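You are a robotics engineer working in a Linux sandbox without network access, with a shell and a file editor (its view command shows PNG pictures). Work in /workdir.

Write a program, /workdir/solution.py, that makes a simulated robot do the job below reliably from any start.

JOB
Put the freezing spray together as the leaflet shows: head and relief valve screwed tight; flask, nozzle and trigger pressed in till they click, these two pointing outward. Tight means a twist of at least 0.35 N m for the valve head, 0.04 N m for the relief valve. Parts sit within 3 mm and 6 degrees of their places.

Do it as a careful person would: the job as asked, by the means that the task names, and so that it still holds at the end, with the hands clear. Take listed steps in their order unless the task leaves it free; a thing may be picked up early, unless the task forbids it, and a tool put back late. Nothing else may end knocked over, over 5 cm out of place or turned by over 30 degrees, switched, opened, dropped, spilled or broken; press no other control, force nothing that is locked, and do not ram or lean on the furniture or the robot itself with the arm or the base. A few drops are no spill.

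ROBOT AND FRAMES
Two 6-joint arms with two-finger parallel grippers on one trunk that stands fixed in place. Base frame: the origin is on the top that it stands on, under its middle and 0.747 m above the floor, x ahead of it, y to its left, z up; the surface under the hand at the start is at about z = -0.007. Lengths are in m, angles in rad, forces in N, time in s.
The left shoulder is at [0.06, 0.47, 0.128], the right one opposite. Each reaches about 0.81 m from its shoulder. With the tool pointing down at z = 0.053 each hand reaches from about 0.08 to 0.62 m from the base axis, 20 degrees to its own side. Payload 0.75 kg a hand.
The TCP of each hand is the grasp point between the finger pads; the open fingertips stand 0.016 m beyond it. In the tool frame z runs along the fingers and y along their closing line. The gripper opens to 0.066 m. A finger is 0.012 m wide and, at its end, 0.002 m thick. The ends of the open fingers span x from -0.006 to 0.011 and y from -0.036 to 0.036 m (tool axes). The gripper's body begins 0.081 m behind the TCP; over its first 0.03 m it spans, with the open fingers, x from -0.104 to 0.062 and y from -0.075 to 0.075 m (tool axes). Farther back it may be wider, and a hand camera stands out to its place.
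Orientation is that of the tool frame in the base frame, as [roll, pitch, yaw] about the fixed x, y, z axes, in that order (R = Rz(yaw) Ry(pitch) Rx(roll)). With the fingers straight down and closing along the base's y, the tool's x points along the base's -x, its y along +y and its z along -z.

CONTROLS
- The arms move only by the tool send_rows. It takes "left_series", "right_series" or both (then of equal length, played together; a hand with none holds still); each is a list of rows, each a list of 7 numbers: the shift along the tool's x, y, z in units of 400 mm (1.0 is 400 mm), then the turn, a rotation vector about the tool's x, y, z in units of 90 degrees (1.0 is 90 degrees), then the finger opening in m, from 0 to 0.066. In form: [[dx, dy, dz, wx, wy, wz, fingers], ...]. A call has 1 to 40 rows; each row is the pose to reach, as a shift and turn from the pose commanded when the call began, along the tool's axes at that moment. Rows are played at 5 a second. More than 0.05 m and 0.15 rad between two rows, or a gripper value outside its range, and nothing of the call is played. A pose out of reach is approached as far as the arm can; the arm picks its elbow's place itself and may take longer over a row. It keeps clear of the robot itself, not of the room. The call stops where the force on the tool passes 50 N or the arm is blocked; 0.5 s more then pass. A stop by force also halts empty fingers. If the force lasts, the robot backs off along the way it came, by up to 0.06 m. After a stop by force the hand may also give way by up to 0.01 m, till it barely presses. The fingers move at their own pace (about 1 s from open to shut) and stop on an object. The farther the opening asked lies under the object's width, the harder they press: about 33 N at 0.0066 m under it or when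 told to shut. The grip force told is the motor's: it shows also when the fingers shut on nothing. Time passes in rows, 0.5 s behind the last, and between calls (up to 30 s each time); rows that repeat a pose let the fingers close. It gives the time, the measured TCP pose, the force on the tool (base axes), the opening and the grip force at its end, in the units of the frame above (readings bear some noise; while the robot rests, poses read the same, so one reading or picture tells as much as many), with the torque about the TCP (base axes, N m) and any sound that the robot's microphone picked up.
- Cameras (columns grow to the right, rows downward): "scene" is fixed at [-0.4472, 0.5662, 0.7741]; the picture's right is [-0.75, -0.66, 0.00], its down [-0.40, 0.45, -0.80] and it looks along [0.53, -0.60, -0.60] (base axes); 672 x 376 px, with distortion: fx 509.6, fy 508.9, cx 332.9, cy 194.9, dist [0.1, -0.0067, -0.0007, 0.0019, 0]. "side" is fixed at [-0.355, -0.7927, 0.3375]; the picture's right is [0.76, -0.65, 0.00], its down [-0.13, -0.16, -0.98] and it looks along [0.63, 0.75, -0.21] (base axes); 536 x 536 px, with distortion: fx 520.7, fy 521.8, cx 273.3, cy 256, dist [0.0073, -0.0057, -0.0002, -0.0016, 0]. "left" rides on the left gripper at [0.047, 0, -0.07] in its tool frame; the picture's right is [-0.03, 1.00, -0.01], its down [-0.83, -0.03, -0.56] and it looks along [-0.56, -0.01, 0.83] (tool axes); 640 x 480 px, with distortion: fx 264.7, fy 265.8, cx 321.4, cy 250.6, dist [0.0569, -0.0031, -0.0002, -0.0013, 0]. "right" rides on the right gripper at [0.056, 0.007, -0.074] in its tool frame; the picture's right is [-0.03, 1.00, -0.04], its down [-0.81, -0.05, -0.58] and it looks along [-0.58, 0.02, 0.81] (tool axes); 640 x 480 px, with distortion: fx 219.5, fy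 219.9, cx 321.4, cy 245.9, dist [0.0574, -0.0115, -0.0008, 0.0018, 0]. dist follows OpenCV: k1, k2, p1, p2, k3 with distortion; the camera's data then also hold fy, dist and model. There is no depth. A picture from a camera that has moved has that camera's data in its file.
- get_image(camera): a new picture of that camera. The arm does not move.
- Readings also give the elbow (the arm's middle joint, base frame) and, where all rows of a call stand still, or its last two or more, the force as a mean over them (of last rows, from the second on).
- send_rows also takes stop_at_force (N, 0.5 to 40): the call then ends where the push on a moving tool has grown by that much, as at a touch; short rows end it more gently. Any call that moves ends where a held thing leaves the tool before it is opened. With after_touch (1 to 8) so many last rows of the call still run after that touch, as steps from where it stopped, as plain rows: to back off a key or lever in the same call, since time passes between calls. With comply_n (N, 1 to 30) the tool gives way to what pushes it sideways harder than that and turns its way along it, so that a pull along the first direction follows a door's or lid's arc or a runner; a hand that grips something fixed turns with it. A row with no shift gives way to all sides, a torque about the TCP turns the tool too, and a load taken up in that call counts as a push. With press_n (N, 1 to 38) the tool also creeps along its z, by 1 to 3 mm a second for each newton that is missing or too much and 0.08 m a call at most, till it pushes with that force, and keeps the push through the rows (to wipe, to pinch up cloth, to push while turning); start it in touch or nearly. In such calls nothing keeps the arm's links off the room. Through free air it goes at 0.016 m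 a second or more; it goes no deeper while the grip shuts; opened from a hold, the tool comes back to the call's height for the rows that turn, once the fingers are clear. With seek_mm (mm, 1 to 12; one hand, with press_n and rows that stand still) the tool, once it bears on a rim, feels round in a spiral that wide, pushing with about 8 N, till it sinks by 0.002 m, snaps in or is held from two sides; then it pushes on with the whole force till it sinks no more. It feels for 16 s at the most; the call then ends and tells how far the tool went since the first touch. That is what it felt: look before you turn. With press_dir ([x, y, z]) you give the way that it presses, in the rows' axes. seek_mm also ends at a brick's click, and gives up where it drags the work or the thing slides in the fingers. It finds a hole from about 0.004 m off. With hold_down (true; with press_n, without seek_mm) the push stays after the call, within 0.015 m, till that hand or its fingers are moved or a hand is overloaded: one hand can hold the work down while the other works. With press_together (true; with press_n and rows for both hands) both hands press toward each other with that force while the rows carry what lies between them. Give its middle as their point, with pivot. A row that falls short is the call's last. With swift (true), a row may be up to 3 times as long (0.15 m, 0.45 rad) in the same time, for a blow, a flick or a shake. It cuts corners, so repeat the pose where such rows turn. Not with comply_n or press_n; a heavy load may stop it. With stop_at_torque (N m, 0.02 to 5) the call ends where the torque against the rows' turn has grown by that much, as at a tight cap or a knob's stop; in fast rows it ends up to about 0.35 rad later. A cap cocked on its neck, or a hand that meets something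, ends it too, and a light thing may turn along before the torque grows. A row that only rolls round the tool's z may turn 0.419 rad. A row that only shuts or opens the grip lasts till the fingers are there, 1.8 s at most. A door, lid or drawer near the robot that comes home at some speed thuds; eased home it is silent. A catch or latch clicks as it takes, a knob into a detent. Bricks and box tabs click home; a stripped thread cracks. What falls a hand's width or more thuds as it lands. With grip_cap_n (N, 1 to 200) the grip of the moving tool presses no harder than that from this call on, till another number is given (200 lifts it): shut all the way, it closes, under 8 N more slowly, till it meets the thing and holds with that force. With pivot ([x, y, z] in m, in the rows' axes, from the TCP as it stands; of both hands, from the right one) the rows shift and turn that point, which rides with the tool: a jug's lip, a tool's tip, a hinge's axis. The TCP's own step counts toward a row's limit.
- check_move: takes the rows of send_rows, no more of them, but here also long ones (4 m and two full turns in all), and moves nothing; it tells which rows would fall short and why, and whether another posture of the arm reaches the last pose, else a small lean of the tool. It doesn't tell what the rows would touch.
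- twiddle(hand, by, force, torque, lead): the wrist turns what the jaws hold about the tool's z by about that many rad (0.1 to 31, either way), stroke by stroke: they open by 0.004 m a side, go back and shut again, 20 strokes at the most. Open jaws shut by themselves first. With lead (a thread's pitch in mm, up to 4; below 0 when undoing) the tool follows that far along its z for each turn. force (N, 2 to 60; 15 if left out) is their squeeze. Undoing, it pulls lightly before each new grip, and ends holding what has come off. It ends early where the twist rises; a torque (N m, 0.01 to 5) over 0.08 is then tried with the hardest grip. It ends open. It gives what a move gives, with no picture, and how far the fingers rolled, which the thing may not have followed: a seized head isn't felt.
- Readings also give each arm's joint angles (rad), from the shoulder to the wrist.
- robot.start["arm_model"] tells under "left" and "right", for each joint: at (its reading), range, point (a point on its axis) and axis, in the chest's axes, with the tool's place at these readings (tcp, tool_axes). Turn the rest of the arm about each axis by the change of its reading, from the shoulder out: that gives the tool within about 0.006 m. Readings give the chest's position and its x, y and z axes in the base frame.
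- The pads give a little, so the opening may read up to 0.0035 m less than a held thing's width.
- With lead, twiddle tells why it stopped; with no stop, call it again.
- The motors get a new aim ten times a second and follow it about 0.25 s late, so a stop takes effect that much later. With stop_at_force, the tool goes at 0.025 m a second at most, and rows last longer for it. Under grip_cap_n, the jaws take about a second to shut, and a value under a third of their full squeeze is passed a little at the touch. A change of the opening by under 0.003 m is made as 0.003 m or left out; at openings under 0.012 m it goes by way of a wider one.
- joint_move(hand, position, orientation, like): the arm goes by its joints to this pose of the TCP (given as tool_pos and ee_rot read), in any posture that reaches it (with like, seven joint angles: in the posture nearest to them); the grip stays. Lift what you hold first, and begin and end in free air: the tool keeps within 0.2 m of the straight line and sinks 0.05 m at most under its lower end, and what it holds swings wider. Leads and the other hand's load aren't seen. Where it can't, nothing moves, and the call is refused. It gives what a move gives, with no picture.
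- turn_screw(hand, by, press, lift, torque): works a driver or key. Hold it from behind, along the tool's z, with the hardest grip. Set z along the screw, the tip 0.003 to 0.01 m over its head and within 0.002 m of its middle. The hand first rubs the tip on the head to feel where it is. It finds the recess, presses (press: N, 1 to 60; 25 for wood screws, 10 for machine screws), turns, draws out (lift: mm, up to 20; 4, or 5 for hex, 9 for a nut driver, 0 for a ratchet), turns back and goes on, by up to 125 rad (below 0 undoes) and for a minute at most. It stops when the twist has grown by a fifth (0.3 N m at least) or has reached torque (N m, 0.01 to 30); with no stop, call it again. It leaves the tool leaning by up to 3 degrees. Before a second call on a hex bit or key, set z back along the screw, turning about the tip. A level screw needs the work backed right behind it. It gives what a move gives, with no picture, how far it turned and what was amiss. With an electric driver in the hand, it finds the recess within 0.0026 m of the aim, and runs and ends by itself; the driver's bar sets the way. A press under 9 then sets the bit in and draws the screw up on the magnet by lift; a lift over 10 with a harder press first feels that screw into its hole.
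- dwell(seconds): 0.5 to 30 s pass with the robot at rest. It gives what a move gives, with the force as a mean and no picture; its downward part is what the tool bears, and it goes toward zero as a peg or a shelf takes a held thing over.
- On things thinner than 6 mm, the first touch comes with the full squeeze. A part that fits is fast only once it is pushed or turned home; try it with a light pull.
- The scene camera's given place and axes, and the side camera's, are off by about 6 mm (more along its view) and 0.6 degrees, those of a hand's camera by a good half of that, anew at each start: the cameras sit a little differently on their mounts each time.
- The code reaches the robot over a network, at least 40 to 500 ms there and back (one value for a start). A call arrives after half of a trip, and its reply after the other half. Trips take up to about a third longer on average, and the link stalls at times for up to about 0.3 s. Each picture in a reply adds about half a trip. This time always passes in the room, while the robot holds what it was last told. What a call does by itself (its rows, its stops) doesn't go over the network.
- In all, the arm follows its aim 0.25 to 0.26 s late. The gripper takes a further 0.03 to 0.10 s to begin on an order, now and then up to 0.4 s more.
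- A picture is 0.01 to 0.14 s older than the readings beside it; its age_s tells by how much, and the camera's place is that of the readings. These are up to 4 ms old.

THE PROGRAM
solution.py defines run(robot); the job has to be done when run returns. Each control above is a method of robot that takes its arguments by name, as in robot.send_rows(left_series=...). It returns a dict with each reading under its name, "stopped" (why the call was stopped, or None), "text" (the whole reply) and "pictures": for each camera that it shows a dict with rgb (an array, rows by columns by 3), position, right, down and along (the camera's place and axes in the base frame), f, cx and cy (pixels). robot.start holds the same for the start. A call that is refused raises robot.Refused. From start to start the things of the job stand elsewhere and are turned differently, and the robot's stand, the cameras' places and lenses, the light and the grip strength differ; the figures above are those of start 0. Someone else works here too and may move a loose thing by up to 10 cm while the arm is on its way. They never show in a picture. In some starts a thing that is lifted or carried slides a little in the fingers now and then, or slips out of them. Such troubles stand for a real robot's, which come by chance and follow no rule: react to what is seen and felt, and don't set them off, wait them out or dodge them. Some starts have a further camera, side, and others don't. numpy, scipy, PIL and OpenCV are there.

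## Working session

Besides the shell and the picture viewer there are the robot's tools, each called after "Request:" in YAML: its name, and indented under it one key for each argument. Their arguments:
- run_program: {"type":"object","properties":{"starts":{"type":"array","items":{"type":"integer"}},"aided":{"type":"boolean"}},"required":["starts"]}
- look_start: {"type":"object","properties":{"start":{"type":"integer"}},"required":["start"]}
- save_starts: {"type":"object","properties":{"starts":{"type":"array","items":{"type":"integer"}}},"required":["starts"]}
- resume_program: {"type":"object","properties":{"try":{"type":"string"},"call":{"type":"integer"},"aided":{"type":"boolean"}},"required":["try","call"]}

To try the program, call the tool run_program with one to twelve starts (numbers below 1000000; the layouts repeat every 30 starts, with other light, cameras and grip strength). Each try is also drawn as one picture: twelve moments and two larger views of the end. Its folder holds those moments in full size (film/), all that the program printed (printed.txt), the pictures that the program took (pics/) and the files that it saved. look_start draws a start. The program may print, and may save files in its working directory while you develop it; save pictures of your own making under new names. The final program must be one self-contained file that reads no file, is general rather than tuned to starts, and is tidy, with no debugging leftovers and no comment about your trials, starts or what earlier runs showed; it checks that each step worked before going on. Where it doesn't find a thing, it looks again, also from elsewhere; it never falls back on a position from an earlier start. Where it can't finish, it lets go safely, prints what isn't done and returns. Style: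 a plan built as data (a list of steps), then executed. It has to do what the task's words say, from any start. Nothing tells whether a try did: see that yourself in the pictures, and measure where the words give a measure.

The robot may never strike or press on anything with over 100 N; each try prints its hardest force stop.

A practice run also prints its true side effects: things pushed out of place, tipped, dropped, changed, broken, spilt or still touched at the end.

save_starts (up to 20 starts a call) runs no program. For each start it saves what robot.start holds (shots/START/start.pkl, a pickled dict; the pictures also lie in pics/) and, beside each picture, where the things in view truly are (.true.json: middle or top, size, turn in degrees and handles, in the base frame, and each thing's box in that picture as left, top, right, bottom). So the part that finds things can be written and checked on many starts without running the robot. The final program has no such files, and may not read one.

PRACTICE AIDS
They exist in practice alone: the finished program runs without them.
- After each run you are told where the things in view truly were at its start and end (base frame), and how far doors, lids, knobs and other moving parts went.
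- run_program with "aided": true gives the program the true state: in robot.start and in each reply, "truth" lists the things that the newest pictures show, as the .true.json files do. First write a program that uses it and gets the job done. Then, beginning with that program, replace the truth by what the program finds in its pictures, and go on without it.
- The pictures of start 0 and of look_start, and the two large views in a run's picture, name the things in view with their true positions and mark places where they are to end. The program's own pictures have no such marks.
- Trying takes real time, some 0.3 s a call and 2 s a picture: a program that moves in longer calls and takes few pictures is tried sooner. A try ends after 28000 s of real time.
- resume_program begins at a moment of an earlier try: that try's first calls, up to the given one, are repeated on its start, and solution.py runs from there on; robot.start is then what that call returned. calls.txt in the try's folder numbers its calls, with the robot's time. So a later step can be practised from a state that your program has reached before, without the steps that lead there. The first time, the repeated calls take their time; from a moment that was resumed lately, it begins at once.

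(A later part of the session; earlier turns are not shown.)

```bash
cd /workdir && cat lib/i_handling.py
```

```text
# ---------------------------------------------------------------- handling the parts

@dataclass(frozen=True)
class Part:
    """Where a part goes and how it is held; lengths in mm."""

    on: str              # what carries it in the end
    seat: tuple          # its place on that
    entry: float         # how far over its place it begins to engage
    bears: float         # if it stops higher over its place than this, it has caught on an edge
    tips: float          # how high on it the fingertips take hold
    width: float         # how far they are open then
    room: float = 16     # how much wider they come to it; less, inside a soft, round part
    grips: tuple = (0,)  # the openings that they are told one after the other, to take hold
    lean: float = 0      # how far the hand leans, for room or for reach
    thread: float = 0    # how far over its place it rests until it is screwed down
    clicks: bool = False
    ledge: tuple = None  # the finger opening and height at which it can be pushed from above


PARTS = {
    "foot": Part("spot", (0, 0, 0), 5, 8, 13, 32.5, room=-14, grips=(40,)),
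    "flask": Part("foot", (0, 0, 8), 18, 5, 107, 33.7, clicks=True, ledge=(37, 104.9)),
    "sleeve": Part("flask", (0, 0, 17.9), 109, 5, 53, 55.3),
    "ring": Part("flask", (0, 0, 104.9), 29, 5, -3, 31.2, room=-26, grips=(30, 24, 31, 24, 31.2)),
    "tube": Part("flask", (0, 0, 34.3), 93, 4, 98, 12.8, lean=12 * DEG),
    "head": Part("flask", (0, 0, 109.2), 32, 12, 13, 51.2, thread=7.5),
    "valve": Part("head", (0, 0, 36.5), 9, 5.7, 15, 17, thread=3.2),
    "trigger": Part("head", (-PEG_OFFSET, 0, 38.2), 11, 7, 5, 13.8, clicks=True, ledge=(0, 22)),
    "nozzle": Part("head", (PEG_OFFSET, 0, 38.2), 11, 7, 23.5, 5.4, clicks=True, ledge=(8, 20.8)),
}

FEELERS = [(0, 0), (0, 0), (1.3, 0), (-1.3, 0), (0, 1.3), (0, -1.3)]
PARKED = (0.18, 0.38, 0.22)
ROUNDS = ([PARKED, (0.18, 0.28, 0.22), (0.18, 0.18, 0.22), (0.18, 0.08, 0.22)],
          [(0.28, 0.42, 0.29), (0.28, 0.3, 0.29), (0.28, 0.14, 0.29), (0.08, 0.22, 0.22),
           (0.08, 0.31, 0.22)])
SEARCH_ORDER = ("foot", "ring", "valve", "stand", "head", "tube", "nozzle", "trigger", "sleeve",
                "flask")


class Handler:
    """Finds, takes, carries and seats parts."""

    def __init__(self, robot):
        self.robot, self.reply = robot, robot.start
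        self.world = World(robot.start)
        self.things = self.world.things
        self.arms = [Arm(self, side) for side in self.world.tools]
        self.spot = Node(self.world.belief, self.world.table)
        self.mounted = []
        self.steadying = None
        self.source, self.gripped = None, 0.0
        self.misses = []
        self.clicked = False

    def call(self, control, **arguments):
        try:
            self.reply = getattr(self.robot, control)(**arguments)
        except self.robot.Refused as refusal:
            raise Setback(f"a move was refused: {refusal}") from refusal
        self.world.read(self.reply)
        self.clicked |= any(word in str(self.reply.get("heard")) for word in ("snap", "click"))
        return self.reply

    def anchor(self):
        """A stop makes both arms forget their aims."""
        for arm in self.arms:
            arm.anchor()

    def load(self, arm):
        return next((thing for thing in self.things.values() if thing.parent is arm.tool), None)

    def carrier(self, name):
        return self.things.get(PARTS[name].on, self.spot)

    def seat(self, name, over=0.0):
        """A part's place on its carrier, pointing outward."""
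        place = PARTS[name].seat
        return turned(frame((place + over * Z) * self.world.mm), bearing(place))

    def hand_at(self, pose, height, yaw, lean=0.0):
        """The hand facing yaw, with its fingertips so many mm up the axis of a pose."""
        axes = pointing(yaw - bearing(pose[:3, 0]), lean)
        return pose @ frame(height * self.world.mm * Z, axes) @ frame(-TIPS)

    # Looking

    def look(self, arm, *names):
        """Take a picture, and tell for each thing how far it shows where it is believed to be."""
        view = arm.view()
        return {name: self.world.observe(self.things[name], view, 0.2) for name in names}

    def review(self, arm, wanted):
        """Check what lies loose in sight, search for what has moved, and tell if one thing shows."""
        view, seen = arm.view(), []
        for name in SEARCH_ORDER:
            thing = self.things[name]
            if thing.parent is self.world.table or name == wanted:
                thing.loosen(spread([1, 1, 0], [0, 0, 0 if thing.round else 1]))
                merit = self.world.observe(thing, view, 0.25 if name == wanted else 0.5)
                if merit > 0 or (merit < -0.15 or name == wanted) and self.locate([name], [view]):
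                    seen.append(name)
        return wanted in seen

    def unsettle(self, shift=1.0):
        """The spray may have slid, and its soft foot gives under the holding hand."""
        sag = 1.5 if self.steadying else 0
        self.things["foot"].loosen(spread([shift, shift, sag], [sag / 5, sag / 5, 0]))

    def lose(self, name):
        self.things[name].parent = None
        raise Setback(f"the {name} is not where it was")

    def lost(self):
        return [name for name in SEARCH_ORDER if not self.things[name].parent]

    def locate(self, names, views):
        if "ring" in names and "sleeve" in self.mounted and self.locate_on_neck(views):
            names = [name for name in names if name != "ring"]
        found = [self.world.locate(self.things[name], views) for name in names]
        for thing in (self.things[name] for name in ("ring", "valve") if name in names):
            if thing.parent and self.things["stand"].parent:
                floor = self.world.floor_under(thing.pose, thing.shape.points)
                thing.tie(frame(floor * self.world.mm * Z), spread([np.inf, np.inf, 0.5], np.inf))
        self.world.read(self.reply)
        return all(found)

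    def locate_on_neck(self, views):
        flask, span = self.things["flask"], spread([5, 5, 7], [15, 15, 0])
        places = [flask.pose @ self.seat("ring", over) for over in (0, 10, 20)]
        return self.world.search(self.things["ring"], views, flask, places, span, span / 2)

    def find(self, *names):
        """Look over the table with the free hands, and again from elsewhere, till these are found."""
        for stations in ROUNDS:
            views = []
            for arm in self.arms:
                if arm is not self.steadying and not self.load(arm):
                    self.make_way(arm)
                    arm.fingers = WIDE_OPEN
                    for station in stations:
                        self.travel(arm, arm.station(*station))
                        views.append(arm.view())
            self.locate(self.lost(), views)
            missing = [name for name in names if not self.things[name].parent]
            if not missing:
                return
        raise Setback("not found: " + ", ".join(missing))

    # Moving

    def travel(self, arm, goal):
        """Take the hand and its load to a goal, or over it, on a taut line over everything."""
        start, load, count = arm.pose, self.load(arm), 36
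        relief = self.world.relief(arm.tool, load)
        bodies = [arm.tool.body(), arm.tool.body(opening=arm.fingers)]
        bodies += [self.world.body(load)] if load else []
        points = apply(inverse(start), np.vstack([b.world(b.shape.points) for b in bodies]))
        swing = (arm.swing(goal) - arm.swing(start)) * np.r_[0, 0, 0, Z]
        way, routes = twist_between(start, nudged(goal, -swing)), []
        for pace in (1, 3, 1 / 3):
            poses = [nudged(nudged(start, way * share), swing * share ** pace)
                     for share in np.linspace(0, 1, count + 1)]
            heights = [pose[2, 3] + max(relief.lack(apply(pose, points), 0.016).max() + 0.012, 0)
                       for pose in poses]
            routes.append((max(heights) + 0.02 * (pace != 1), poses, np.array(heights)))
        _, poses, heights = min(routes, key=lambda route: route[0])
        corners = sorted(ConvexHull([*enumerate(heights), (0, -1), (count, -1)]).vertices)[:-2]
        route = [shifted(poses[i], (np.interp(i, corners, heights[corners]) - poses[i][2, 3]) * Z)
                 for i in sorted({*corners, *range(0, count, 9)})]
        if route[0][2, 3] > start[2, 3] + 0.002:
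            arm.move(route[0], step=0.012)
        arm.move(*route[1:])

    def make_way(self, arm):
        for other in self.arms:
            if other is not arm and other is not self.steadying:
                self.park(other)

    def parked(self, arm):
        return norm((arm.pose - arm.station(*PARKED))[:3, 3]) < 0.03

    def park(self, arm):
        if not self.parked(arm):
            self.travel(arm, arm.station(*PARKED))

    def roomiest(self, arm, name, poses):
        """Of some poses of the hand on a part, the one with most room that is not far swung."""
        relief = self.world.relief(arm.tool, self.things[name])
        hand = arm.tool.body(opening=self.gape(name)).shape.points * MM

        def cost(pose):
            crowding = sum(ramp(relief.lack(apply(pose, hand), margin), -margin, 0).sum()
                           * (0.004 / margin) ** 2 for margin in (0.004, 0.01, 0.024))
            tried = sum(norm(twist_between(pose, miss) / spread(12, 25)) < 1 for miss in self.misses)
            return crowding + arm.strain(pose) + 3 * tried

        return min(poses, key=cost)

    # Taking

    def gape(self, name):
        return min((PARTS[name].width + PARTS[name].room) * self.world.mm, WIDE_OPEN)

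    def grasp(self, arm, name):
        """The hand's pose on a part, in the part's frame."""
        part, thing, mm = PARTS[name], self.things[name], self.world.mm
        stand, middle, tips = self.world.body(self.things["stand"]), thing.pose, part.tips
        off_rest = stand.local(middle[:3, 3]) - RESTS.get(name, 0)
        yaws = arm.inward + np.arange(-150, 151, 15) * DEG
        leans = [part.lean] if part.lean else [0, -10 * DEG, -20 * DEG]
        if name in ("nozzle", "trigger"):
            yaws, leans = [bearing(-middle[:3, 0])], [0]
            if arm.tool.joints_for(self.hand_at(middle, tips, yaws[0])) is None:
                yaws = [bearing(middle[:3, 0])]
            if norm(off_rest[:2]) > 4:
                tips = max(tips, PIN + 2.5)
        poses = [self.hand_at(middle, tips, yaw, lean) for yaw in yaws for lean in leans]
        if name == "ring":
            poses = self.between_bars(arm, off_rest) or [
                self.hand_at(middle, 0, yaw) for yaw in yaws
                if abs(np.sin(yaw - bearing(stand.pose[:3, 0]))) > 0.7]
        if name == "nozzle":
            barrel = middle @ frame(32.4 * mm * Z)
            poses += [barrel @ frame(0 * Z, rot(roll * DEG * X)) @ inverse(barrel)
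                      @ self.hand_at(middle, 28, yaws[0]) for roll in (-30, -20, 20, 30)]
        return inverse(thing.pose) @ self.roomiest(arm, name, poses)

    def between_bars(self, arm, off_rest):
        """The best pose of the hand with its fingertips deep in the ring, if there is a free one."""
        ring, (across, along) = self.things["ring"], self.things["stand"].pose[:3, :2].T
        if norm(off_rest / [8, 25, 6]) > 1 or len(self.misses) > 2:
            return []
        middle = shifted(ring.pose, -(off_rest[0] - np.clip(off_rest[0], -0.7, 0.7)) * MM * across)
        relief, hand = self.world.relief(arm.tool, ring), gripper_shape(30).points * MM
        options = []
        for shy, way, lean in product((0, 0.7, 1), (-1, 1), (-14, -7, 0, 7, 14)):
            off_tube = nudged(middle, shy * np.r_[-0.01 * along - 0.0007 * Z, 9 * DEG * across])
            pose = self.hand_at(off_tube, PARTS["ring"].tips, bearing(way * across), lean * DEG)
            bulk = apply(pose, hand[hand[:, 2] < 0])
            crowding = sum(weight * (relief.lack(bulk, margin).max() > -margin)
                           for margin, weight in ((0, 100), (0.002, 2), (0.004, 1)))
            options.append((crowding + arm.strain(pose) + shy, pose))
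        cost, pose = min(options, key=lambda option: option[0])
        return [pose] if cost < 100 else []

    def pick(self, arm, name):
        part, thing = PARTS[name], self.things[name]
        arm.fingers = WIDE_OPEN
        for _ in range(3):
            grasp, believed = self.grasp(arm, name), thing.pose
            self.travel(arm, arm.within_reach(shifted(believed @ grasp, 0.075 * Z)))
            if not self.review(arm, name):
                self.lose(name)
            if norm(twist_between(believed, thing.pose) / spread(12, 12)) < 1:
                break
        arm.fingers = self.gape(name)
        arm.move(shifted(thing.pose @ grasp, 0.034 * Z), step=0.02)
        if self.look(arm, name)[name] < 0:
            self.lose(name)
        arm.settle(shifted(thing.pose @ grasp, 0.026 * Z), leeway=FAIR)
        arm.move(shifted(thing.pose @ grasp, (0.008 if name == "ring" else 0.003) * Z), step=0.008)
        thing.loosen(spread([1, 1, 0], 0))
        if self.look(arm, name)[name] < -0.1:
            self.lose(name)
        if name == "ring":
            arm.settle(shifted(thing.pose @ grasp, 0.006 * Z), leeway=spread([0.7, 0.7, 1.5], 1))
        if abs(apply(grasp, TIPS)[2]) < 0.001:
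            self.sink(arm, shifted(thing.pose @ grasp, -0.001 * Z))
        else:
            arm.settle(thing.pose @ grasp, leeway=spread(0.8, 1))
        self.source = thing.pose
        self.misses.append(thing.pose @ grasp)
        there = bool((arm.pose - thing.pose @ grasp)[2, 3] < 0.005)
        for opening in part.grips * there:
            arm.grip(opening * self.world.mm)
        if not there or abs(arm.tool.opening - part.width * self.world.mm) > 0.004:
            arm.grip(self.gape(name))
            thing.loosen(spread([3, 3, 0], [0, 0, 0 if thing.round else 6]))
            raise Setback(f"the fingers missed the {name}")
        held = inverse(arm.pose) @ turned(thing.pose, bearing(grasp[:3, 0]) * thing.round)
        thing.put(arm.tool, held, spread(1, [1, 2, 1.5]))
        self.gripped = arm.tool.opening
        self.check_hold(arm, name)
        arm.move(shifted(arm.pose, 0.025 * Z), step=0.008)
        self.check_hold(arm, name)
        self.misses = []

    def check_hold(self, arm, name, *others):
        """See how a part lies in the fingers now, for it may have slid; tell how the others show."""
        thing, view = self.things[name], arm.view()
        for slide in (spread([0.7, 0.2, 0.7], [0.4, 1.5, 0.4]), spread([4, 1, 5], [2, 10, 3])):
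            thing.loosen(slide)
            if name == "ring":
                self.world.choose_shape(thing, view, DRAWN_RINGS)
            if self.world.observe(thing, view, 0.2) > 0 and self.holds(arm, name):
                return {other: self.world.observe(self.things[other], view, 0.2) for other in others}
        if name == "ring" or not self.holds(arm, name):
            thing.parent = None
            arm.grip(self.gape(name))
        raise Setback(f"the {name} does not show in the fingers")

    def holds(self, arm, name):
        """Whether a part is still in the fingers; the limp ring does not show in their opening."""
        if name == "ring":
            return self.things[name].local[2, 3] < TIPS[2] + 0.006
        return self.gripped / 3 < arm.tool.opening < self.gripped + 0.004

    # Seating

    def place(self, arm, name, yaw=None):
        """Carry the held part over its place and lower it till it bears or clicks."""
        part, thing, mm = PARTS[name], self.things[name], self.world.mm
        carrier, seat = self.carrier(name), self.seat(name)
        if name not in ("nozzle", "trigger"):
            poses = [pose @ inverse(thing.local) for pose in all_turns(carrier.pose @ seat, 36)]
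            best = (self.roomiest(arm, name, poses) if yaw is None else
                    max(poses, key=lambda pose: pose[:3, 1] @ pointing(yaw)[:, 1]))
            seat = inverse(carrier.pose) @ best @ thing.local

        def goal(over, aside=(0, 0)):
            pose = carrier.pose @ shifted(seat, over * mm * Z) @ inverse(thing.local)
            return shifted(pose, pose[:3, :2] @ aside * MM * [1, 1, 0])

        self.size_up(arm, name, goal(part.entry + 14))
        self.travel(arm, goal(part.entry + 14))
        arm.settle(goal(part.entry + 6), thing.local[:3, 3], ROUGH)
        self.check_hold(arm, name, *self.mounted)
        if name == "ring":
            tips = self.world.body(carrier).local(apply(goal(0), arm.tool.body().shape.points * MM))
            arm.settle(goal(RIM + 2.5 - tips[:, 2].min()), thing.local[:3, 3], spread(0.7, 1.5))
            return
        height = part.entry
        for aside in FEELERS:
            arm.settle(goal(height + 3, aside), thing.local[:3, 3], ROUGH if name == "foot" else FINE)
            height = part.thread + self.sink(arm, goal(part.thread, aside)) / mm
            if self.clicked or height < part.bears:
                break
            arm.creep(shifted(arm.pose, 0.004 * Z))
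            self.unsettle()
            self.check_hold(arm, name, *self.mounted)
        else:
            raise Setback(f"the {name} caught on its way in")
        if part.clicks:
            self.press(arm, 24 if name == "trigger" else 40)

    def unhook_ring(self, arm):
        """Brush the ring off the neck's rim, where it hangs, with the shut fingertips."""
        ring, flask = self.things["ring"], self.things["flask"]
        high = unit((flask.pose[:3, 3] - ring.pose[:3, 3] - 0.02 * ring.pose[:3, 2]) * [1, 1, 0])
        yaw = arm.closing_along(high)
        self.travel(arm, self.hand_at(flask.pose, RIM + 18, yaw))
        self.look(arm, *self.mounted, "ring")
        arm.grip(0)
        for out, up in ((0, 8), (4, 1.5), (11, 1.5), (14, 1.5), (17, 1.5)):
            arm.settle(shifted(self.hand_at(flask.pose, RIM + up, yaw), out * self.world.mm * high),
                       leeway=spread(0.7, 1))

    def centre_ring(self, arm, offset):
        """Close the fingers to the ring's width, along the line on which it lies off centre."""
        flask, yaw = self.things["flask"], arm.closing_along(offset)
        self.travel(arm, self.hand_at(flask.pose, RIM, yaw))
        self.look(arm, *self.mounted)
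        arm.move(self.hand_at(flask.pose, 110, yaw), step=0.01)
        self.look(arm, *self.mounted)
        arm.settle(self.hand_at(flask.pose, 105.6, yaw), leeway=spread(0.6, 1.5))
        for opening in (50, 43.6):
            arm.roll(0, opening * self.world.mm)
        arm.roll(0, WIDE_OPEN)

    def size_up(self, arm, name, above):
        """Stop beside the way down, where the held part does not hide the spray, and look."""
        if not self.mounted:
            return
        side = np.sign(above[:3, 1] @ [1, 0.7 * arm.sign, 0])
        for aside in ([0.02, 0.06 * side], [0.06, 0.04 * side]):
            self.travel(arm, arm.within_reach(shifted(above, above[:3, :2] @ aside * [1, 1, 0])))
            for stray in (1, 6):
                self.unsettle(stray)
                if max(self.check_hold(arm, name, *self.mounted).values()) > 0.15:
                    return
        if not self.steadying:
            self.things["foot"].parent = None
        raise Setback("the spray is not where it was")

    def sink(self, arm, goal):
        """Lower the hand in short steps till it bears on something; tell how far it is from the goal."""
        top = height = (arm.pose - goal)[2, 3]
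        self.clicked, stalls = False, 0
        while height > -0.002 and stalls < (2 if height < 0.003 else 3) and not self.clicked:
            step = 0.01 if 0.014 < height < top - 0.03 else 0.003
            arm.creep(shifted(goal, (height - step) * Z), 3 * stalls)
            before, height = height, (arm.pose - goal)[2, 3]
            stalls = stalls + 1 if before - height < 0.001 else 0
        return height

    def press(self, arm, most):
        """Press down ever harder till it clicks, or the hand wanders."""
        start = arm.pose
        try:
            for force in range(12, most + 1, 4):
                if self.clicked or norm((arm.pose - start)[:3, 3] / [0.003, 0.003, 0.008]) > 1:
                    break
                arm.bear(force)
        except Setback:
            arm.anchor()
        arm.bear(0)

    def let_go(self, arm, name):
        """Take the fingers off a part that is in its place."""
        arm.grip(self.gape(name))
        while abs(arm.tool.opening - arm.fingers) > 0.005 and arm.pose[2, 3] < 0.16:
            arm.grip(arm.tool.opening + 0.002)
            arm.creep(shifted(arm.pose, 0.003 * Z))
            arm.grip(self.gape(name))
        self.set_on(name, PARTS[name].thread)

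    def set_on(self, name, over):
        """Believe a part to be about this far over its place."""
        thing, carrier = self.things[name], self.carrier(name)
        local = inverse(carrier.pose) @ thing.pose
        if name == "foot":
            thing.put(self.world.table, frame([*thing.pose[:2, 3], 0]), spread([3, 3, 0.3], 0))
        else:
            seat = turned(frame(self.seat(name, over)[:3, 3]), bearing(local[:3, 0]))
            sigmas = spread([2, 2, 9], [9, 9, 0]) if name == "ring" else spread([1, 1, 3], [1, 1, 4])
            thing.put(carrier, seat, sigmas)
            self.unsettle()

    def push_home(self, arm, name):
        """Push a part the rest of its way with the fingertips."""
        part, thing = PARTS[name], self.things[name]
        yaw, seat = arm.inward + arm.swing(arm.pose), self.seat(name)
        rise = max((thing.local - seat)[2, 3], 0) + 0.026
        self.travel(arm, shifted(self.hand_at(thing.parent.pose @ seat, part.ledge[1], yaw), rise * Z))
        self.look(arm, *self.mounted, name)
        arm.grip(part.ledge[0] * self.world.mm)
        goal = self.hand_at(thing.parent.pose @ seat, part.ledge[1], yaw)
        arm.settle(shifted(goal, (rise - 0.002 if part.ledge[0] else rise - 0.02) * Z))
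        self.sink(arm, goal)
        self.press(arm, 44)
        arm.move(shifted(arm.pose, 0.01 * Z), step=0.008)

    def inspect(self, arm, *names):
        """Look at the spray from the side, if need be from several, till these parts show."""
        centre = self.things["foot"].pose[:3, 3]
        top = max(body.world(body.shape.points)[:, 2].max()
                  for body in (self.world.body(self.things[n]) for n in (*self.mounted, *names)))
        unseen = set(names)
        for swing in (0, 0.5, -0.3):
            yaw = bearing(centre - arm.tool.shoulder) - arm.sign * swing
            self.travel(arm, frame([*centre[:2], max(top + 0.03, 0.17)], pointing(yaw)) @ frame(0.09 * X))
            if arm.fingers < WIDE_OPEN:
                arm.grip(WIDE_OPEN)
            merits = self.look(arm, *dict.fromkeys([*self.mounted, *names]))
            unseen -= {name for name in names if merits[name] > 0}
            if not unseen:
                break
        return unseen

    def misplaced(self, name, over=0.0):
        """Whether a part is seen farther from its place than it may be."""
        thing = self.things[name]
        miss = twist_between(self.seat(name, over), thing.local)
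        middle = carried(miss[:, None], PARTS[name].tips * self.world.mm * Z)[:3, 0]
        turn = miss[3:] if name in ("nozzle", "trigger") else turn_onto(Z, thing.local[:3, 2])
        return norm(middle) > 0.003 or norm(turn) > 6 * DEG
```

```bash
cd /workdir && cat lib/j_job.py lib/h_arm.py
```

```text
# ---------------------------------------------------------------- the job

@dataclass(frozen=True)
class Thread:
    """How a part is screwed down."""

    pitch: float    # mm
    seated: float   # N m, the twists of two strokes together once it no longer runs freely
    tight: float    # the twist read once it is tight, with a margin for the wrist's friction
    push: float     # N, with which each hand bears down while it is tightened
    squeeze: float  # N, so that the fingers slip before the thread strips


THREADS = {"head": Thread(2, 0.4, 0.52, 12, 200), "valve": Thread(1, 0.22, 0.13, 5, 24)}
RESTING_PUSH = 6


class Job(Handler):
    """The steps that the plan is made of. Each can be tried again after a setback."""

    def __init__(self, robot):
        super().__init__(robot)
        self.holder, self.worker = self.arms
        self.strokes = dict.fromkeys(THREADS, 0)

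    def survey(self):
        self.anchor()
        for arm in self.arms:
            back = frame([0.22, np.clip(arm.pose[1, 3], -0.4, 0.4), 0.24], arm.pose[:3, :3])
            arm.move(back, arm.station(*PARKED))
        self.find(*SEARCH_ORDER)
        side = self.things["stand"].pose[1, 3] - self.things["flask"].pose[1, 3]
        self.holder, self.worker = sorted(self.arms, key=lambda arm: arm.sign * side)

    def set_foot(self):
        """Stand the foot on a free spot that both hands reach well."""
        foot = self.things["foot"]
        if not foot.parent:
            self.find("foot")
        self.make_way(None)
        relief = self.world.relief(None, foot)
        level = self.world.table.pose[2, 3]

        def cost(spot):
            at = np.array([[*spot, level]])
            stretch = sum(max(norm(spot - arm.tool.shoulder[:2]) - easy, 0) ** 2
                          for arm, easy in ((self.worker, 0.45), (self.holder, 0.47))) / 0.03 ** 2
            crowding = sum(weight * (relief.lack(at, margin)[0] > 0.002)
                           for margin, weight in ((0.055, 100), (0.06, 2), (0.07, 1)))
            low = [self.things[name] for name in ("ring", "valve", "head") if self.things[name].parent]
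            crowding += sum(ramp(norm(spot - thing.pose[:2, 3]), 0.125, 0.085) * 4 for thing in low)
            return stretch + crowding + ((spot[0] - 0.14) / 0.06) ** 2

        best = min(map(np.array, product(np.arange(0.09, 0.2, 0.005), np.arange(-0.08, 0.08, 0.005))),
                   key=cost)
        if foot.parent is self.world.table and cost(foot.pose[:2, 3]) < cost(best) + 1.1:
            self.mounted = ["foot"]
        else:
            self.spot.nominal = frame([*best, 0])
            self.mount("foot")

    def fetch(self, name):
        """Have a part in the hand on its side of the table."""
        thing = self.things[name]
        lost = [other for other in (name, "foot") if not self.things[other].parent]
        if lost:
            self.find(*lost)
        arm = self.worker if name in RESTS else self.holder
        if name == "foot":
            arm = max(self.arms, key=lambda arm: (thing.parent is arm.tool, arm.sign * thing.pose[1, 3]))
        if arm is self.steadying:
            self.release()
        self.make_way(arm)
        if thing.parent is not arm.tool:
            self.pick(arm, name)
        return arm

    def mount(self, name):
        part, arm = PARTS[name], self.fetch(name)
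        self.place(arm, name)
        self.let_go(arm, name)
        if part.clicks and not self.clicked:
            self.push_home(arm, name)
        if not (part.clicks and self.clicked):
            if self.inspect(arm, name):
                self.things[name].parent = None
                raise Setback(f"the {name} does not show in its place")
            if part.clicks or name != "foot" and self.misplaced(name, part.thread):
                raise Setback(f"the {name} has not gone home")
        else:
            self.fasten(name)
            self.inspect(arm, name)
        self.mounted.append(name)

    def lay_ring(self):
        """Drop the ring over the neck, and see to it that it lies evenly on the shoulder."""
        arm, ring, flask = self.worker, self.things["ring"], self.things["flask"]
        if not ring.parent:
            self.find("ring")
        if ring.parent is not flask:
            self.place(self.fetch("ring"), "ring")
            self.let_go(arm, "ring")
        for tolerance in (0.9, 1, 1.3, 1.6, 2.5):
            self.set_on("ring", 0)
            if self.inspect(arm, "ring") and not self.locate_on_neck([arm.view()]):
                self.lose("ring")
            if (ring.local - self.seat("ring"))[2, 3] > 0.005:
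                self.unhook_ring(arm)
                continue
            ring.tie(turned(self.seat("ring"), bearing(ring.local[:3, 0])),
                     spread([np.inf, np.inf, 0.3], [0.5, 0.5, np.inf]))
            offset = (ring.pose - flask.pose @ self.seat("ring"))[:2, 3]
            if norm(offset) < tolerance * MM:
                self.mounted.append("ring")
                return
            self.centre_ring(arm, offset)
        raise Setback("the ring does not lie on the flask's shoulder")

    def fasten(self, name):
        thing = self.things[name]
        seat = turned(frame(self.seat(name)[:3, 3]), bearing(thing.local[:3, 0]))
        thing.tie(seat, spread([0.3, 0.3, 0.5], [0.4, 0.4, np.inf]))

    def level_hand(self, back):
        """The holding hand level with the sleeve, this far back from it."""
        centre = self.world.body(self.things["flask"]).world(73 * Z)
        yaw = bearing(centre - self.holder.tool.shoulder)
        return frame(centre, pointing(yaw, 86 * DEG)) @ frame(-back * Z)

    def steady(self):
        """Take the sleeve from the side and press it down, which keeps the flask from turning."""
        arm = self.holder
        if not self.steadying:
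            self.make_way(None)
            arm.grip(WIDE_OPEN)
            arm.anchor(arm.joints_for(shifted(self.level_hand(0.11), 0.13 * Z)))
            self.steadying = arm
            arm.move(self.level_hand(0.07))
            self.look(arm, *self.mounted)
            arm.settle(self.level_hand(0.055), leeway=FAIR)
            self.look(arm, *self.mounted)
        arm.move(self.level_hand(0), step=0.01)
        arm.settle(self.level_hand(0), leeway=FAIR)
        arm.grip(0)
        if abs(arm.tool.opening - PARTS["sleeve"].width * self.world.mm) > 0.005:
            self.release()
            raise Setback("the fingers missed the sleeve")
        arm.bear(RESTING_PUSH)
        self.unsettle(1.5)

    def release(self):
        arm = self.steadying
        if arm:
            arm.roll(0, WIDE_OPEN)
            for back in (0, 0.005, 0.02, 0.045, 0.08):
                arm.settle(shifted(self.level_hand(back), -0.005 * Z), leeway=ROUGH)
            arm.move(shifted(self.level_hand(0.11), 0.13 * Z))
            arm.anchor(arm.joints_for(arm.station(*PARKED)))
            self.steadying = None

    def stroke_start(self):
        """Quarter turns from this yaw keep the working hand's camera off the holding hand."""
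        return (45 + 25 * self.worker.sign) * DEG

    def over_axis(self, name, yaw, clear=0.0):
        """The working hand with its own axis on that of a mounted part."""
        return self.hand_at(self.things[name].pose, PARTS[name].tips + clear, yaw) @ frame(TIPS * X)

    def come_over(self, name, yaw):
        """Bring the open working hand down round a mounted part."""
        arm = self.worker
        arm.fingers = self.gape(name)
        self.travel(arm, arm.within_reach(self.over_axis(name, yaw, 55)))
        self.things[name].loosen(spread([0.5, 0.5, 1], [0.5, 0.5, 3]))
        self.look(arm, *self.mounted)
        arm.settle(self.over_axis(name, yaw, 35), leeway=FAIR)
        self.look(arm, *self.mounted)
        arm.move(self.over_axis(name, yaw, 2), step=0.01)

    def line_up(self, name, yaw):
        """Swing the opened fingers back round a mounted part, and centre them on it."""
        arm = self.worker
        if not arm.fingers:
            arm.roll(wrap(arm.inward + arm.swing(arm.pose) - yaw), self.gape(name), grip_cap_n=200)
        self.unsettle()
        self.things["head"].loosen(spread(0.2, [0, 0, 5]))
        self.things[name].loosen(spread([0, 0, 0.3], 0))
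        self.look(arm, *self.mounted)
        arm.settle(self.over_axis(name, yaw), leeway=spread([1.2, 1.2, 1.5], 1.3))

    def turn(self, name, angle):
        """Grip a part, turn it clockwise, and tell the twist that it then takes."""
        arm = self.worker
        arm.roll(angle, 0, grip_cap_n=THREADS[name].squeeze)
        if abs(arm.tool.opening - PARTS[name].width * self.world.mm) > 0.0045:
            raise Setback(f"the fingers missed the {name}")
        self.things[name].nominal = turned(self.things[name].nominal, -angle)
        return arm.reading("wrist_torque")[2]

    def screw(self, name):
        """Run a part down by quarter turns, more warily toward the end, and tighten it."""
        thing, thread, yaw = self.things[name], THREADS[name], self.stroke_start()
        if name in self.mounted:
            self.come_over(name, yaw)
        else:
            self.place(self.fetch(name), name, yaw)
            self.let_go(self.worker, name)
            self.mounted.append(name)
        twists = [0.0]
        for stroke in range(19):
            self.line_up(name, yaw)
            self.strokes[name] += 1
            parts = 1 if self.strokes[name] < 10 else 3
            for _ in range(parts):
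                twists.append(self.turn(name, np.pi / 2 / parts))
                if sum(twists[-2:]) > thread.seated:
                    break
            lead = min(thread.pitch / 4 * MM, (thing.local - self.seat(name))[2, 3])
            thing.nominal = shifted(thing.nominal, -lead * Z)
            if (sum(twists[-2:]) > thread.seated or stroke > 15) and self.tighten(name, yaw):
                thing.loosen(spread([0.5, 0.5, 2], [1, 1, 0]))
                self.fasten(name)
                return
        raise Setback(f"the {name} does not come tight")

    def tighten(self, name, yaw):
        """Bear down with both hands, turn a seated part in small steps, and tell if it is tight."""
        arm, thread = self.worker, THREADS[name]
        self.line_up(name, yaw)
        self.turn(name, 0)
        self.holder.bear(max(thread.push, RESTING_PUSH))
        arm.bear(thread.push)
        tight = any(self.turn(name, 2 * DEG) > thread.tight for _ in range(20))
        self.holder.bear(RESTING_PUSH)
        arm.grip(self.gape(name), grip_cap_n=200)
        return tight

    def face(self):
        """Turn the whole spray by its head, so that the pegs stand clear of the holding hand."""
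        arm, head, yaw = self.worker, self.things["head"], self.stroke_start()
        for _ in range(4):
            self.travel(arm, arm.within_reach(self.over_axis("head", yaw, 60)))
            self.unsettle(1.5)
            if not self.world.search(head, [arm.view()], head.parent, all_turns(head.pose),
                                     spread([3, 3, 0], [0, 0, 16]), spread([2, 2, 1], [1, 1, 10])):
                raise Setback("the pegs do not show")
            self.fasten("head")
            angle = (bearing(head.pose[:3, 0]) - bearing(self.holder.pose[:3, 1])) % np.pi
            if abs(np.sin(angle)) < 0.4:
                return
            self.come_over("head", yaw)
            self.holder.bear(0)
            strokes = int(angle / 1.75) + 1
            for _ in range(strokes):
                self.line_up("head", yaw)
                self.turn("head", angle / strokes)
            arm.grip(WIDE_OPEN)
            self.holder.bear(RESTING_PUSH)
        raise Setback("the spray does not turn")

    def snug(self):
        """Make sure that pressing on the pegs has not loosened the head."""
        axis = self.things["head"].pose[:3, 0]
        yaw = bearing(axis * np.sign(axis[0]))
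        self.come_over("head", yaw)
        if not self.tighten("head", yaw):
            raise Setback("the head does not come tight")

    def finish(self):
        self.park(self.worker)
        self.release()
        self.unsettle(1.5)
        names = ("head", "valve", "trigger", "nozzle")
        unseen = self.inspect(self.worker, *names)
        self.park(self.worker)
        amiss = [name for name in names if name in unseen or self.misplaced(name)]
        if amiss:
            raise Setback("not seen in place: " + ", ".join(amiss))

    def recover(self):
        """After a setback, bring the hands up into free air and look for what is lost."""
        for arm in self.arms:
            if arm is self.steadying and not arm.fingers:
                arm.bear(RESTING_PUSH)
            if arm is self.steadying or self.parked(arm):
                continue
            load = self.load(arm)
            if load and not self.holds(arm, load.name):
                load.parent = None
            if not self.load(arm):
                arm.grip(max(arm.fingers, arm.tool.opening + 0.012 * (not arm.fingers)), grip_cap_n=200)
            self.travel(arm, shifted(arm.pose, max(0.17 - arm.pose[2, 3], 0.01) * Z))
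            if self.lost():
                arm.grip(arm.fingers if self.load(arm) else WIDE_OPEN)
                self.locate(self.lost(), [arm.view()])

    def give_up(self):
        """Put back what is held, and take the hands away."""
        for arm in self.arms:
            load = self.load(arm)
            if load:
                goal = self.source @ inverse(load.local)
                self.travel(arm, shifted(goal, (0.11 if load.name == "tube" else 0.03) * Z))
                self.sink(arm, goal)
                arm.grip(self.gape(load.name))
                load.put(self.world.table, inverse(self.world.table.pose) @ load.pose, ROUGH)
        self.make_way(None)
        self.release()


PLAN = [
    ("find the parts", Job.survey),
    ("stand the foot where both hands reach it", Job.set_foot),
    ("press the flask into the foot", Job.mount, "flask"),
    ("slide the sleeve over the flask", Job.mount, "sleeve"),
    ("lay the seal ring round the neck", Job.lay_ring),
    ("hang the dip tube into the flask", Job.mount, "tube"),
    ("set the valve head on the neck", Job.mount, "head"),
    ("hold the spray steady", Job.steady),
    ("screw the valve head tight", Job.screw, "head"),
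    ("screw the relief valve on tight", Job.screw, "valve"),
    ("turn the pegs clear of the holding hand", Job.face),
    ("press the trigger on, pointing outward", Job.mount, "trigger"),
    ("press the nozzle on, pointing outward", Job.mount, "nozzle"),
    ("check that the valve head is still tight", Job.snug),
    ("clear the hands and check the spray", Job.finish),
]
TRIES = 4


def attempt(job, action, *arguments):
    """Carry out an action; tell what went wrong, if anything did."""
    try:
        action(job, *arguments)
    except Setback as setback:
        return str(setback)
    return None


def execute(job, plan):
    for number, (title, *step) in enumerate(plan):
        for _ in range(TRIES):
            trouble = attempt(job, *step)
            if not trouble:
                break
            print(f"Setback ({title}): {trouble}")
            attempt(job, Job.recover)
        else:
            attempt(job, Job.give_up)
            print("Not done: " + "; ".join(title for title, *_ in plan[number:]))
            return
    print("The spray is put together.")


def run(robot):
    execute(Job(robot), PLAN)


# ---------------------------------------------------------------- the arms

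class Setback(Exception):
    """A step did not go as planned."""


def pointing(yaw, tilt=0.0):
    """The tool's axes with the camera facing yaw and the fingers tilted that way from down."""
    return rot(Z * yaw) @ rot(-Y * tilt) @ np.diag([-1.0, 1.0, -1.0])


TIPS = np.array([3, 0, 16.8]) * MM
FINE, FAIR, ROUGH = spread([0.5, 0.5, 1.5], 0.8), spread([0.9, 0.9, 1.5], 1), spread([2, 2, 3], 1.5)
WIDE_OPEN = 0.066


class Arm:
    """Moves a hand to true poses, aiming past each joint's sag and friction."""

    FRICTION = np.array([2.4, 13, 6, 2, 2.8, 2]) * 1e-3
    SCATTER = np.array([1.2, 2.5, 4, 0.8, 2.2, 1.2]) * 1e-3
    STIFFNESS = np.array([200, 290, 450, 60, 60, 20])
    REACH = 0.59
    RAIL = np.linspace([0, -55, -100], [0, 55, -100], 7) * MM

    def __init__(self, job, side):
        self.job, self.side = job, side
        self.tool = job.world.tools[side]
        self.aim, self.fingers = self.tool.joints, WIDE_OPEN
        self.bias = np.zeros(6)
        self.sign = np.sign(self.tool.shoulder[1])
        self.inward = -self.sign * np.pi / 2

    @property
    def pose(self):
        return self.tool.pose

    def reading(self, name):
        return np.array(self.job.reply[f"{self.side}_{name}"])

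    def station(self, x, y, z):
        """The hand looking down and inward, with y counted toward its own side."""
        return frame([x, self.sign * y, z], pointing(self.inward))

    def swing(self, pose):
        """How far the hand is turned from facing inward."""
        return wrap(bearing(pose[:3, 1]) - np.pi / 2 - self.inward)

    def closing_along(self, line):
        """The less swung of the two yaws at which the fingers close along a line."""
        return self.inward + wrap(2 * (bearing(line) - self.inward) + np.pi) / 2

    def within_reach(self, pose):
        """The pose, drawn toward the shoulder if the arm would be stretched there."""
        wrist = apply(pose, -0.2 * Z) - self.tool.shoulder
        excess = norm(wrist[:2]) - np.sqrt(max(self.REACH ** 2 - wrist[2] ** 2, 0))
        return shifted(pose, -max(excess, 0) * unit(wrist * [1, 1, 0]))

    def strain(self, pose):
        """How ill a pose suits the arm: swung round, leaning, stretched or close to the shoulder."""
        joints = self.tool.joints_for(pose)
        if joints is None:
            return np.inf
        rail = apply(self.tool.linkage.forward(joints)[0], self.RAIL) - self.tool.shoulder
        short = max(0.146 - norm(rail[:, :2]).min(), norm((self.within_reach(pose) - pose)[:3, 3]))
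        return self.swing(pose) ** 2 / 2 + norm(pose[:2, 2] / 0.25) ** 2 + (short / 0.002) ** 2

    def joints_for(self, goal):
        joints = self.tool.joints_for(goal)
        if joints is None:
            raise Setback(f"the {self.side} arm does not reach")
        return joints

    def aim_for(self, joints, change, force=0.0):
        """The aim that leaves the joints here after a change, pressing down with a force."""
        lift = self.tool.linkage.forward(joints)[1][2]
        lever = abs(lift[1])
        sag = np.array([0, 0.06 * lever - 0.006, 0.016 * lever, 0, 0, 0]) + self.bias
        friction = self.FRICTION + np.array([0, 0.018 * (lever - 0.3), 0, 0, 0, 0])
        sense = np.sign(change) * (abs(change) > 0.0005)
        return joints - sag + sense * friction - lift * force / self.STIFFNESS

    def send(self, aims, **options):
        """Play joint aims as rows."""
        for first in range(0, len(aims), 40):
            back = inverse(self.tool.linkage.forward(self.aim)[0])
            steps = [back @ self.tool.linkage.forward(aim)[0] for aim in aims[first:first + 40]]
            rows = [np.r_[s[:3, 3] / 0.4, rotvec(s[:3, :3]) / (np.pi / 2), self.fingers].tolist()
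                    for s in steps]
            reply = self.job.call("send_rows", **{self.side + "_series": rows}, **options)
            self.aim = aims[first + len(rows) - 1]
            if reply["stopped"] or "out of reach" in reply["text"]:
                self.job.anchor()
            if reply["stopped"]:
                raise Setback(reply["stopped"])

    def anchor(self, joints=None):
        """Give the arm an absolute aim where it stands, so that later rows start from a known one."""
        joints = self.tool.joints if joints is None else joints
        self.aim = self.aim_for(joints, joints - self.tool.joints)
        pose = self.tool.linkage.forward(self.aim)[0]
        self.job.call("joint_move", hand=self.side, position=pose[:3, 3].tolist(),
                      orientation=Rotation.from_matrix(pose[:3, :3]).as_euler("xyz").tolist(),
                      like=np.insert(self.aim, 2, 0).tolist())

    def move(self, *goals, step=0.033):
        """Go through the goals along straight lines."""
        aims, pose, joints = [], self.pose, self.tool.joints
        for goal in map(self.within_reach, goals):
            way = twist_between(pose, goal)
            count = int(max(norm(way[:3]) / step, norm(way[3:]) / 0.11)) + 1
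            for i in range(count):
                before, joints = joints, self.joints_for(nudged(pose, way * (i + 1) / count))
                aims.append(self.aim_for(joints, (joints - before) * count))
            pose = goal
        self.send(aims + aims[-1:] * 2)

    def correction(self, goal, lever, leeway):
        """A small joint change toward the goal by as few joints as will do, and the miss."""
        reach, weights = self.pose[:3, :3] @ lever, 1 / leeway[:, None]
        miss = (weights * carried(twist_between(self.pose, goal)[:, None], reach))[:, 0]
        slopes = weights * carried(self.tool.jacobian, reach)
        options = []
        for moving in product((0, 1), repeat=6):
            used = slopes * moving
            change = np.linalg.lstsq(used, miss, rcond=1e-3)[0]
            options.append((norm(used @ change - miss) ** 2 + np.sum((used * self.SCATTER) ** 2) / 2,
                            change))
        return min(options, key=lambda option: option[0])[1], norm(miss)

    def settle(self, goal, lever=TIPS, leeway=FINE):
        """Ease the hand onto a goal, minding most the point at this lever in the tool's axes."""
        if self.correction(goal, lever, spread(6, 2))[1] > 1:
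            self.move(goal, step=0.02)
        for _ in range(8):
            change, miss = self.correction(goal, lever, leeway)
            if miss < 1.2 or not change.any():
                return
            joints = self.tool.joints + change
            self.send([self.aim_for(joints, change)] * 2)
            self.bias = np.clip(self.bias + 0.3 * (self.tool.joints - joints), -0.012, 0.012)

    def creep(self, goal, force=0.0):
        joints = self.joints_for(goal)
        self.send([self.aim_for(joints, joints - self.tool.joints, force)] * 2)

    def bear(self, force):
        """Press down where the hand stands."""
        down = np.linalg.lstsq(self.tool.jacobian, np.r_[-0.005 * Z, 0, 0, 0], rcond=1e-2)[0]
        self.send([self.aim_for(self.tool.joints, down, force)] * 3)

    def grip(self, opening, **options):
        """Set the fingers, and let the arm stop pressing."""
        self.fingers = float(np.clip(opening, 0, WIDE_OPEN))
        self.send([self.aim_for(self.tool.joints, np.zeros(6))] * 4, **options)

    def roll(self, angle, opening, **options):
        """Set the fingers, then turn the last joint alone, clockwise as seen from the wrist."""
        lead = [self.aim] * (0 if opening == self.fingers else 2)
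        sense = np.sign(self.tool.jacobian[3:, 5] @ self.pose[:3, 2]) * np.eye(6)[5]
        shares = np.linspace(0, angle, int(abs(angle) / 0.33) + 2)[1:]
        self.fingers = opening
        self.send(lead + [self.aim + sense * share for share in (*shares, angle)], **options)

    def view(self):
        data = self.job.robot.get_image(camera=self.side)["pictures"][self.side]
        return View(self.job.world.cameras[self.side], self.job.reply, data)
```

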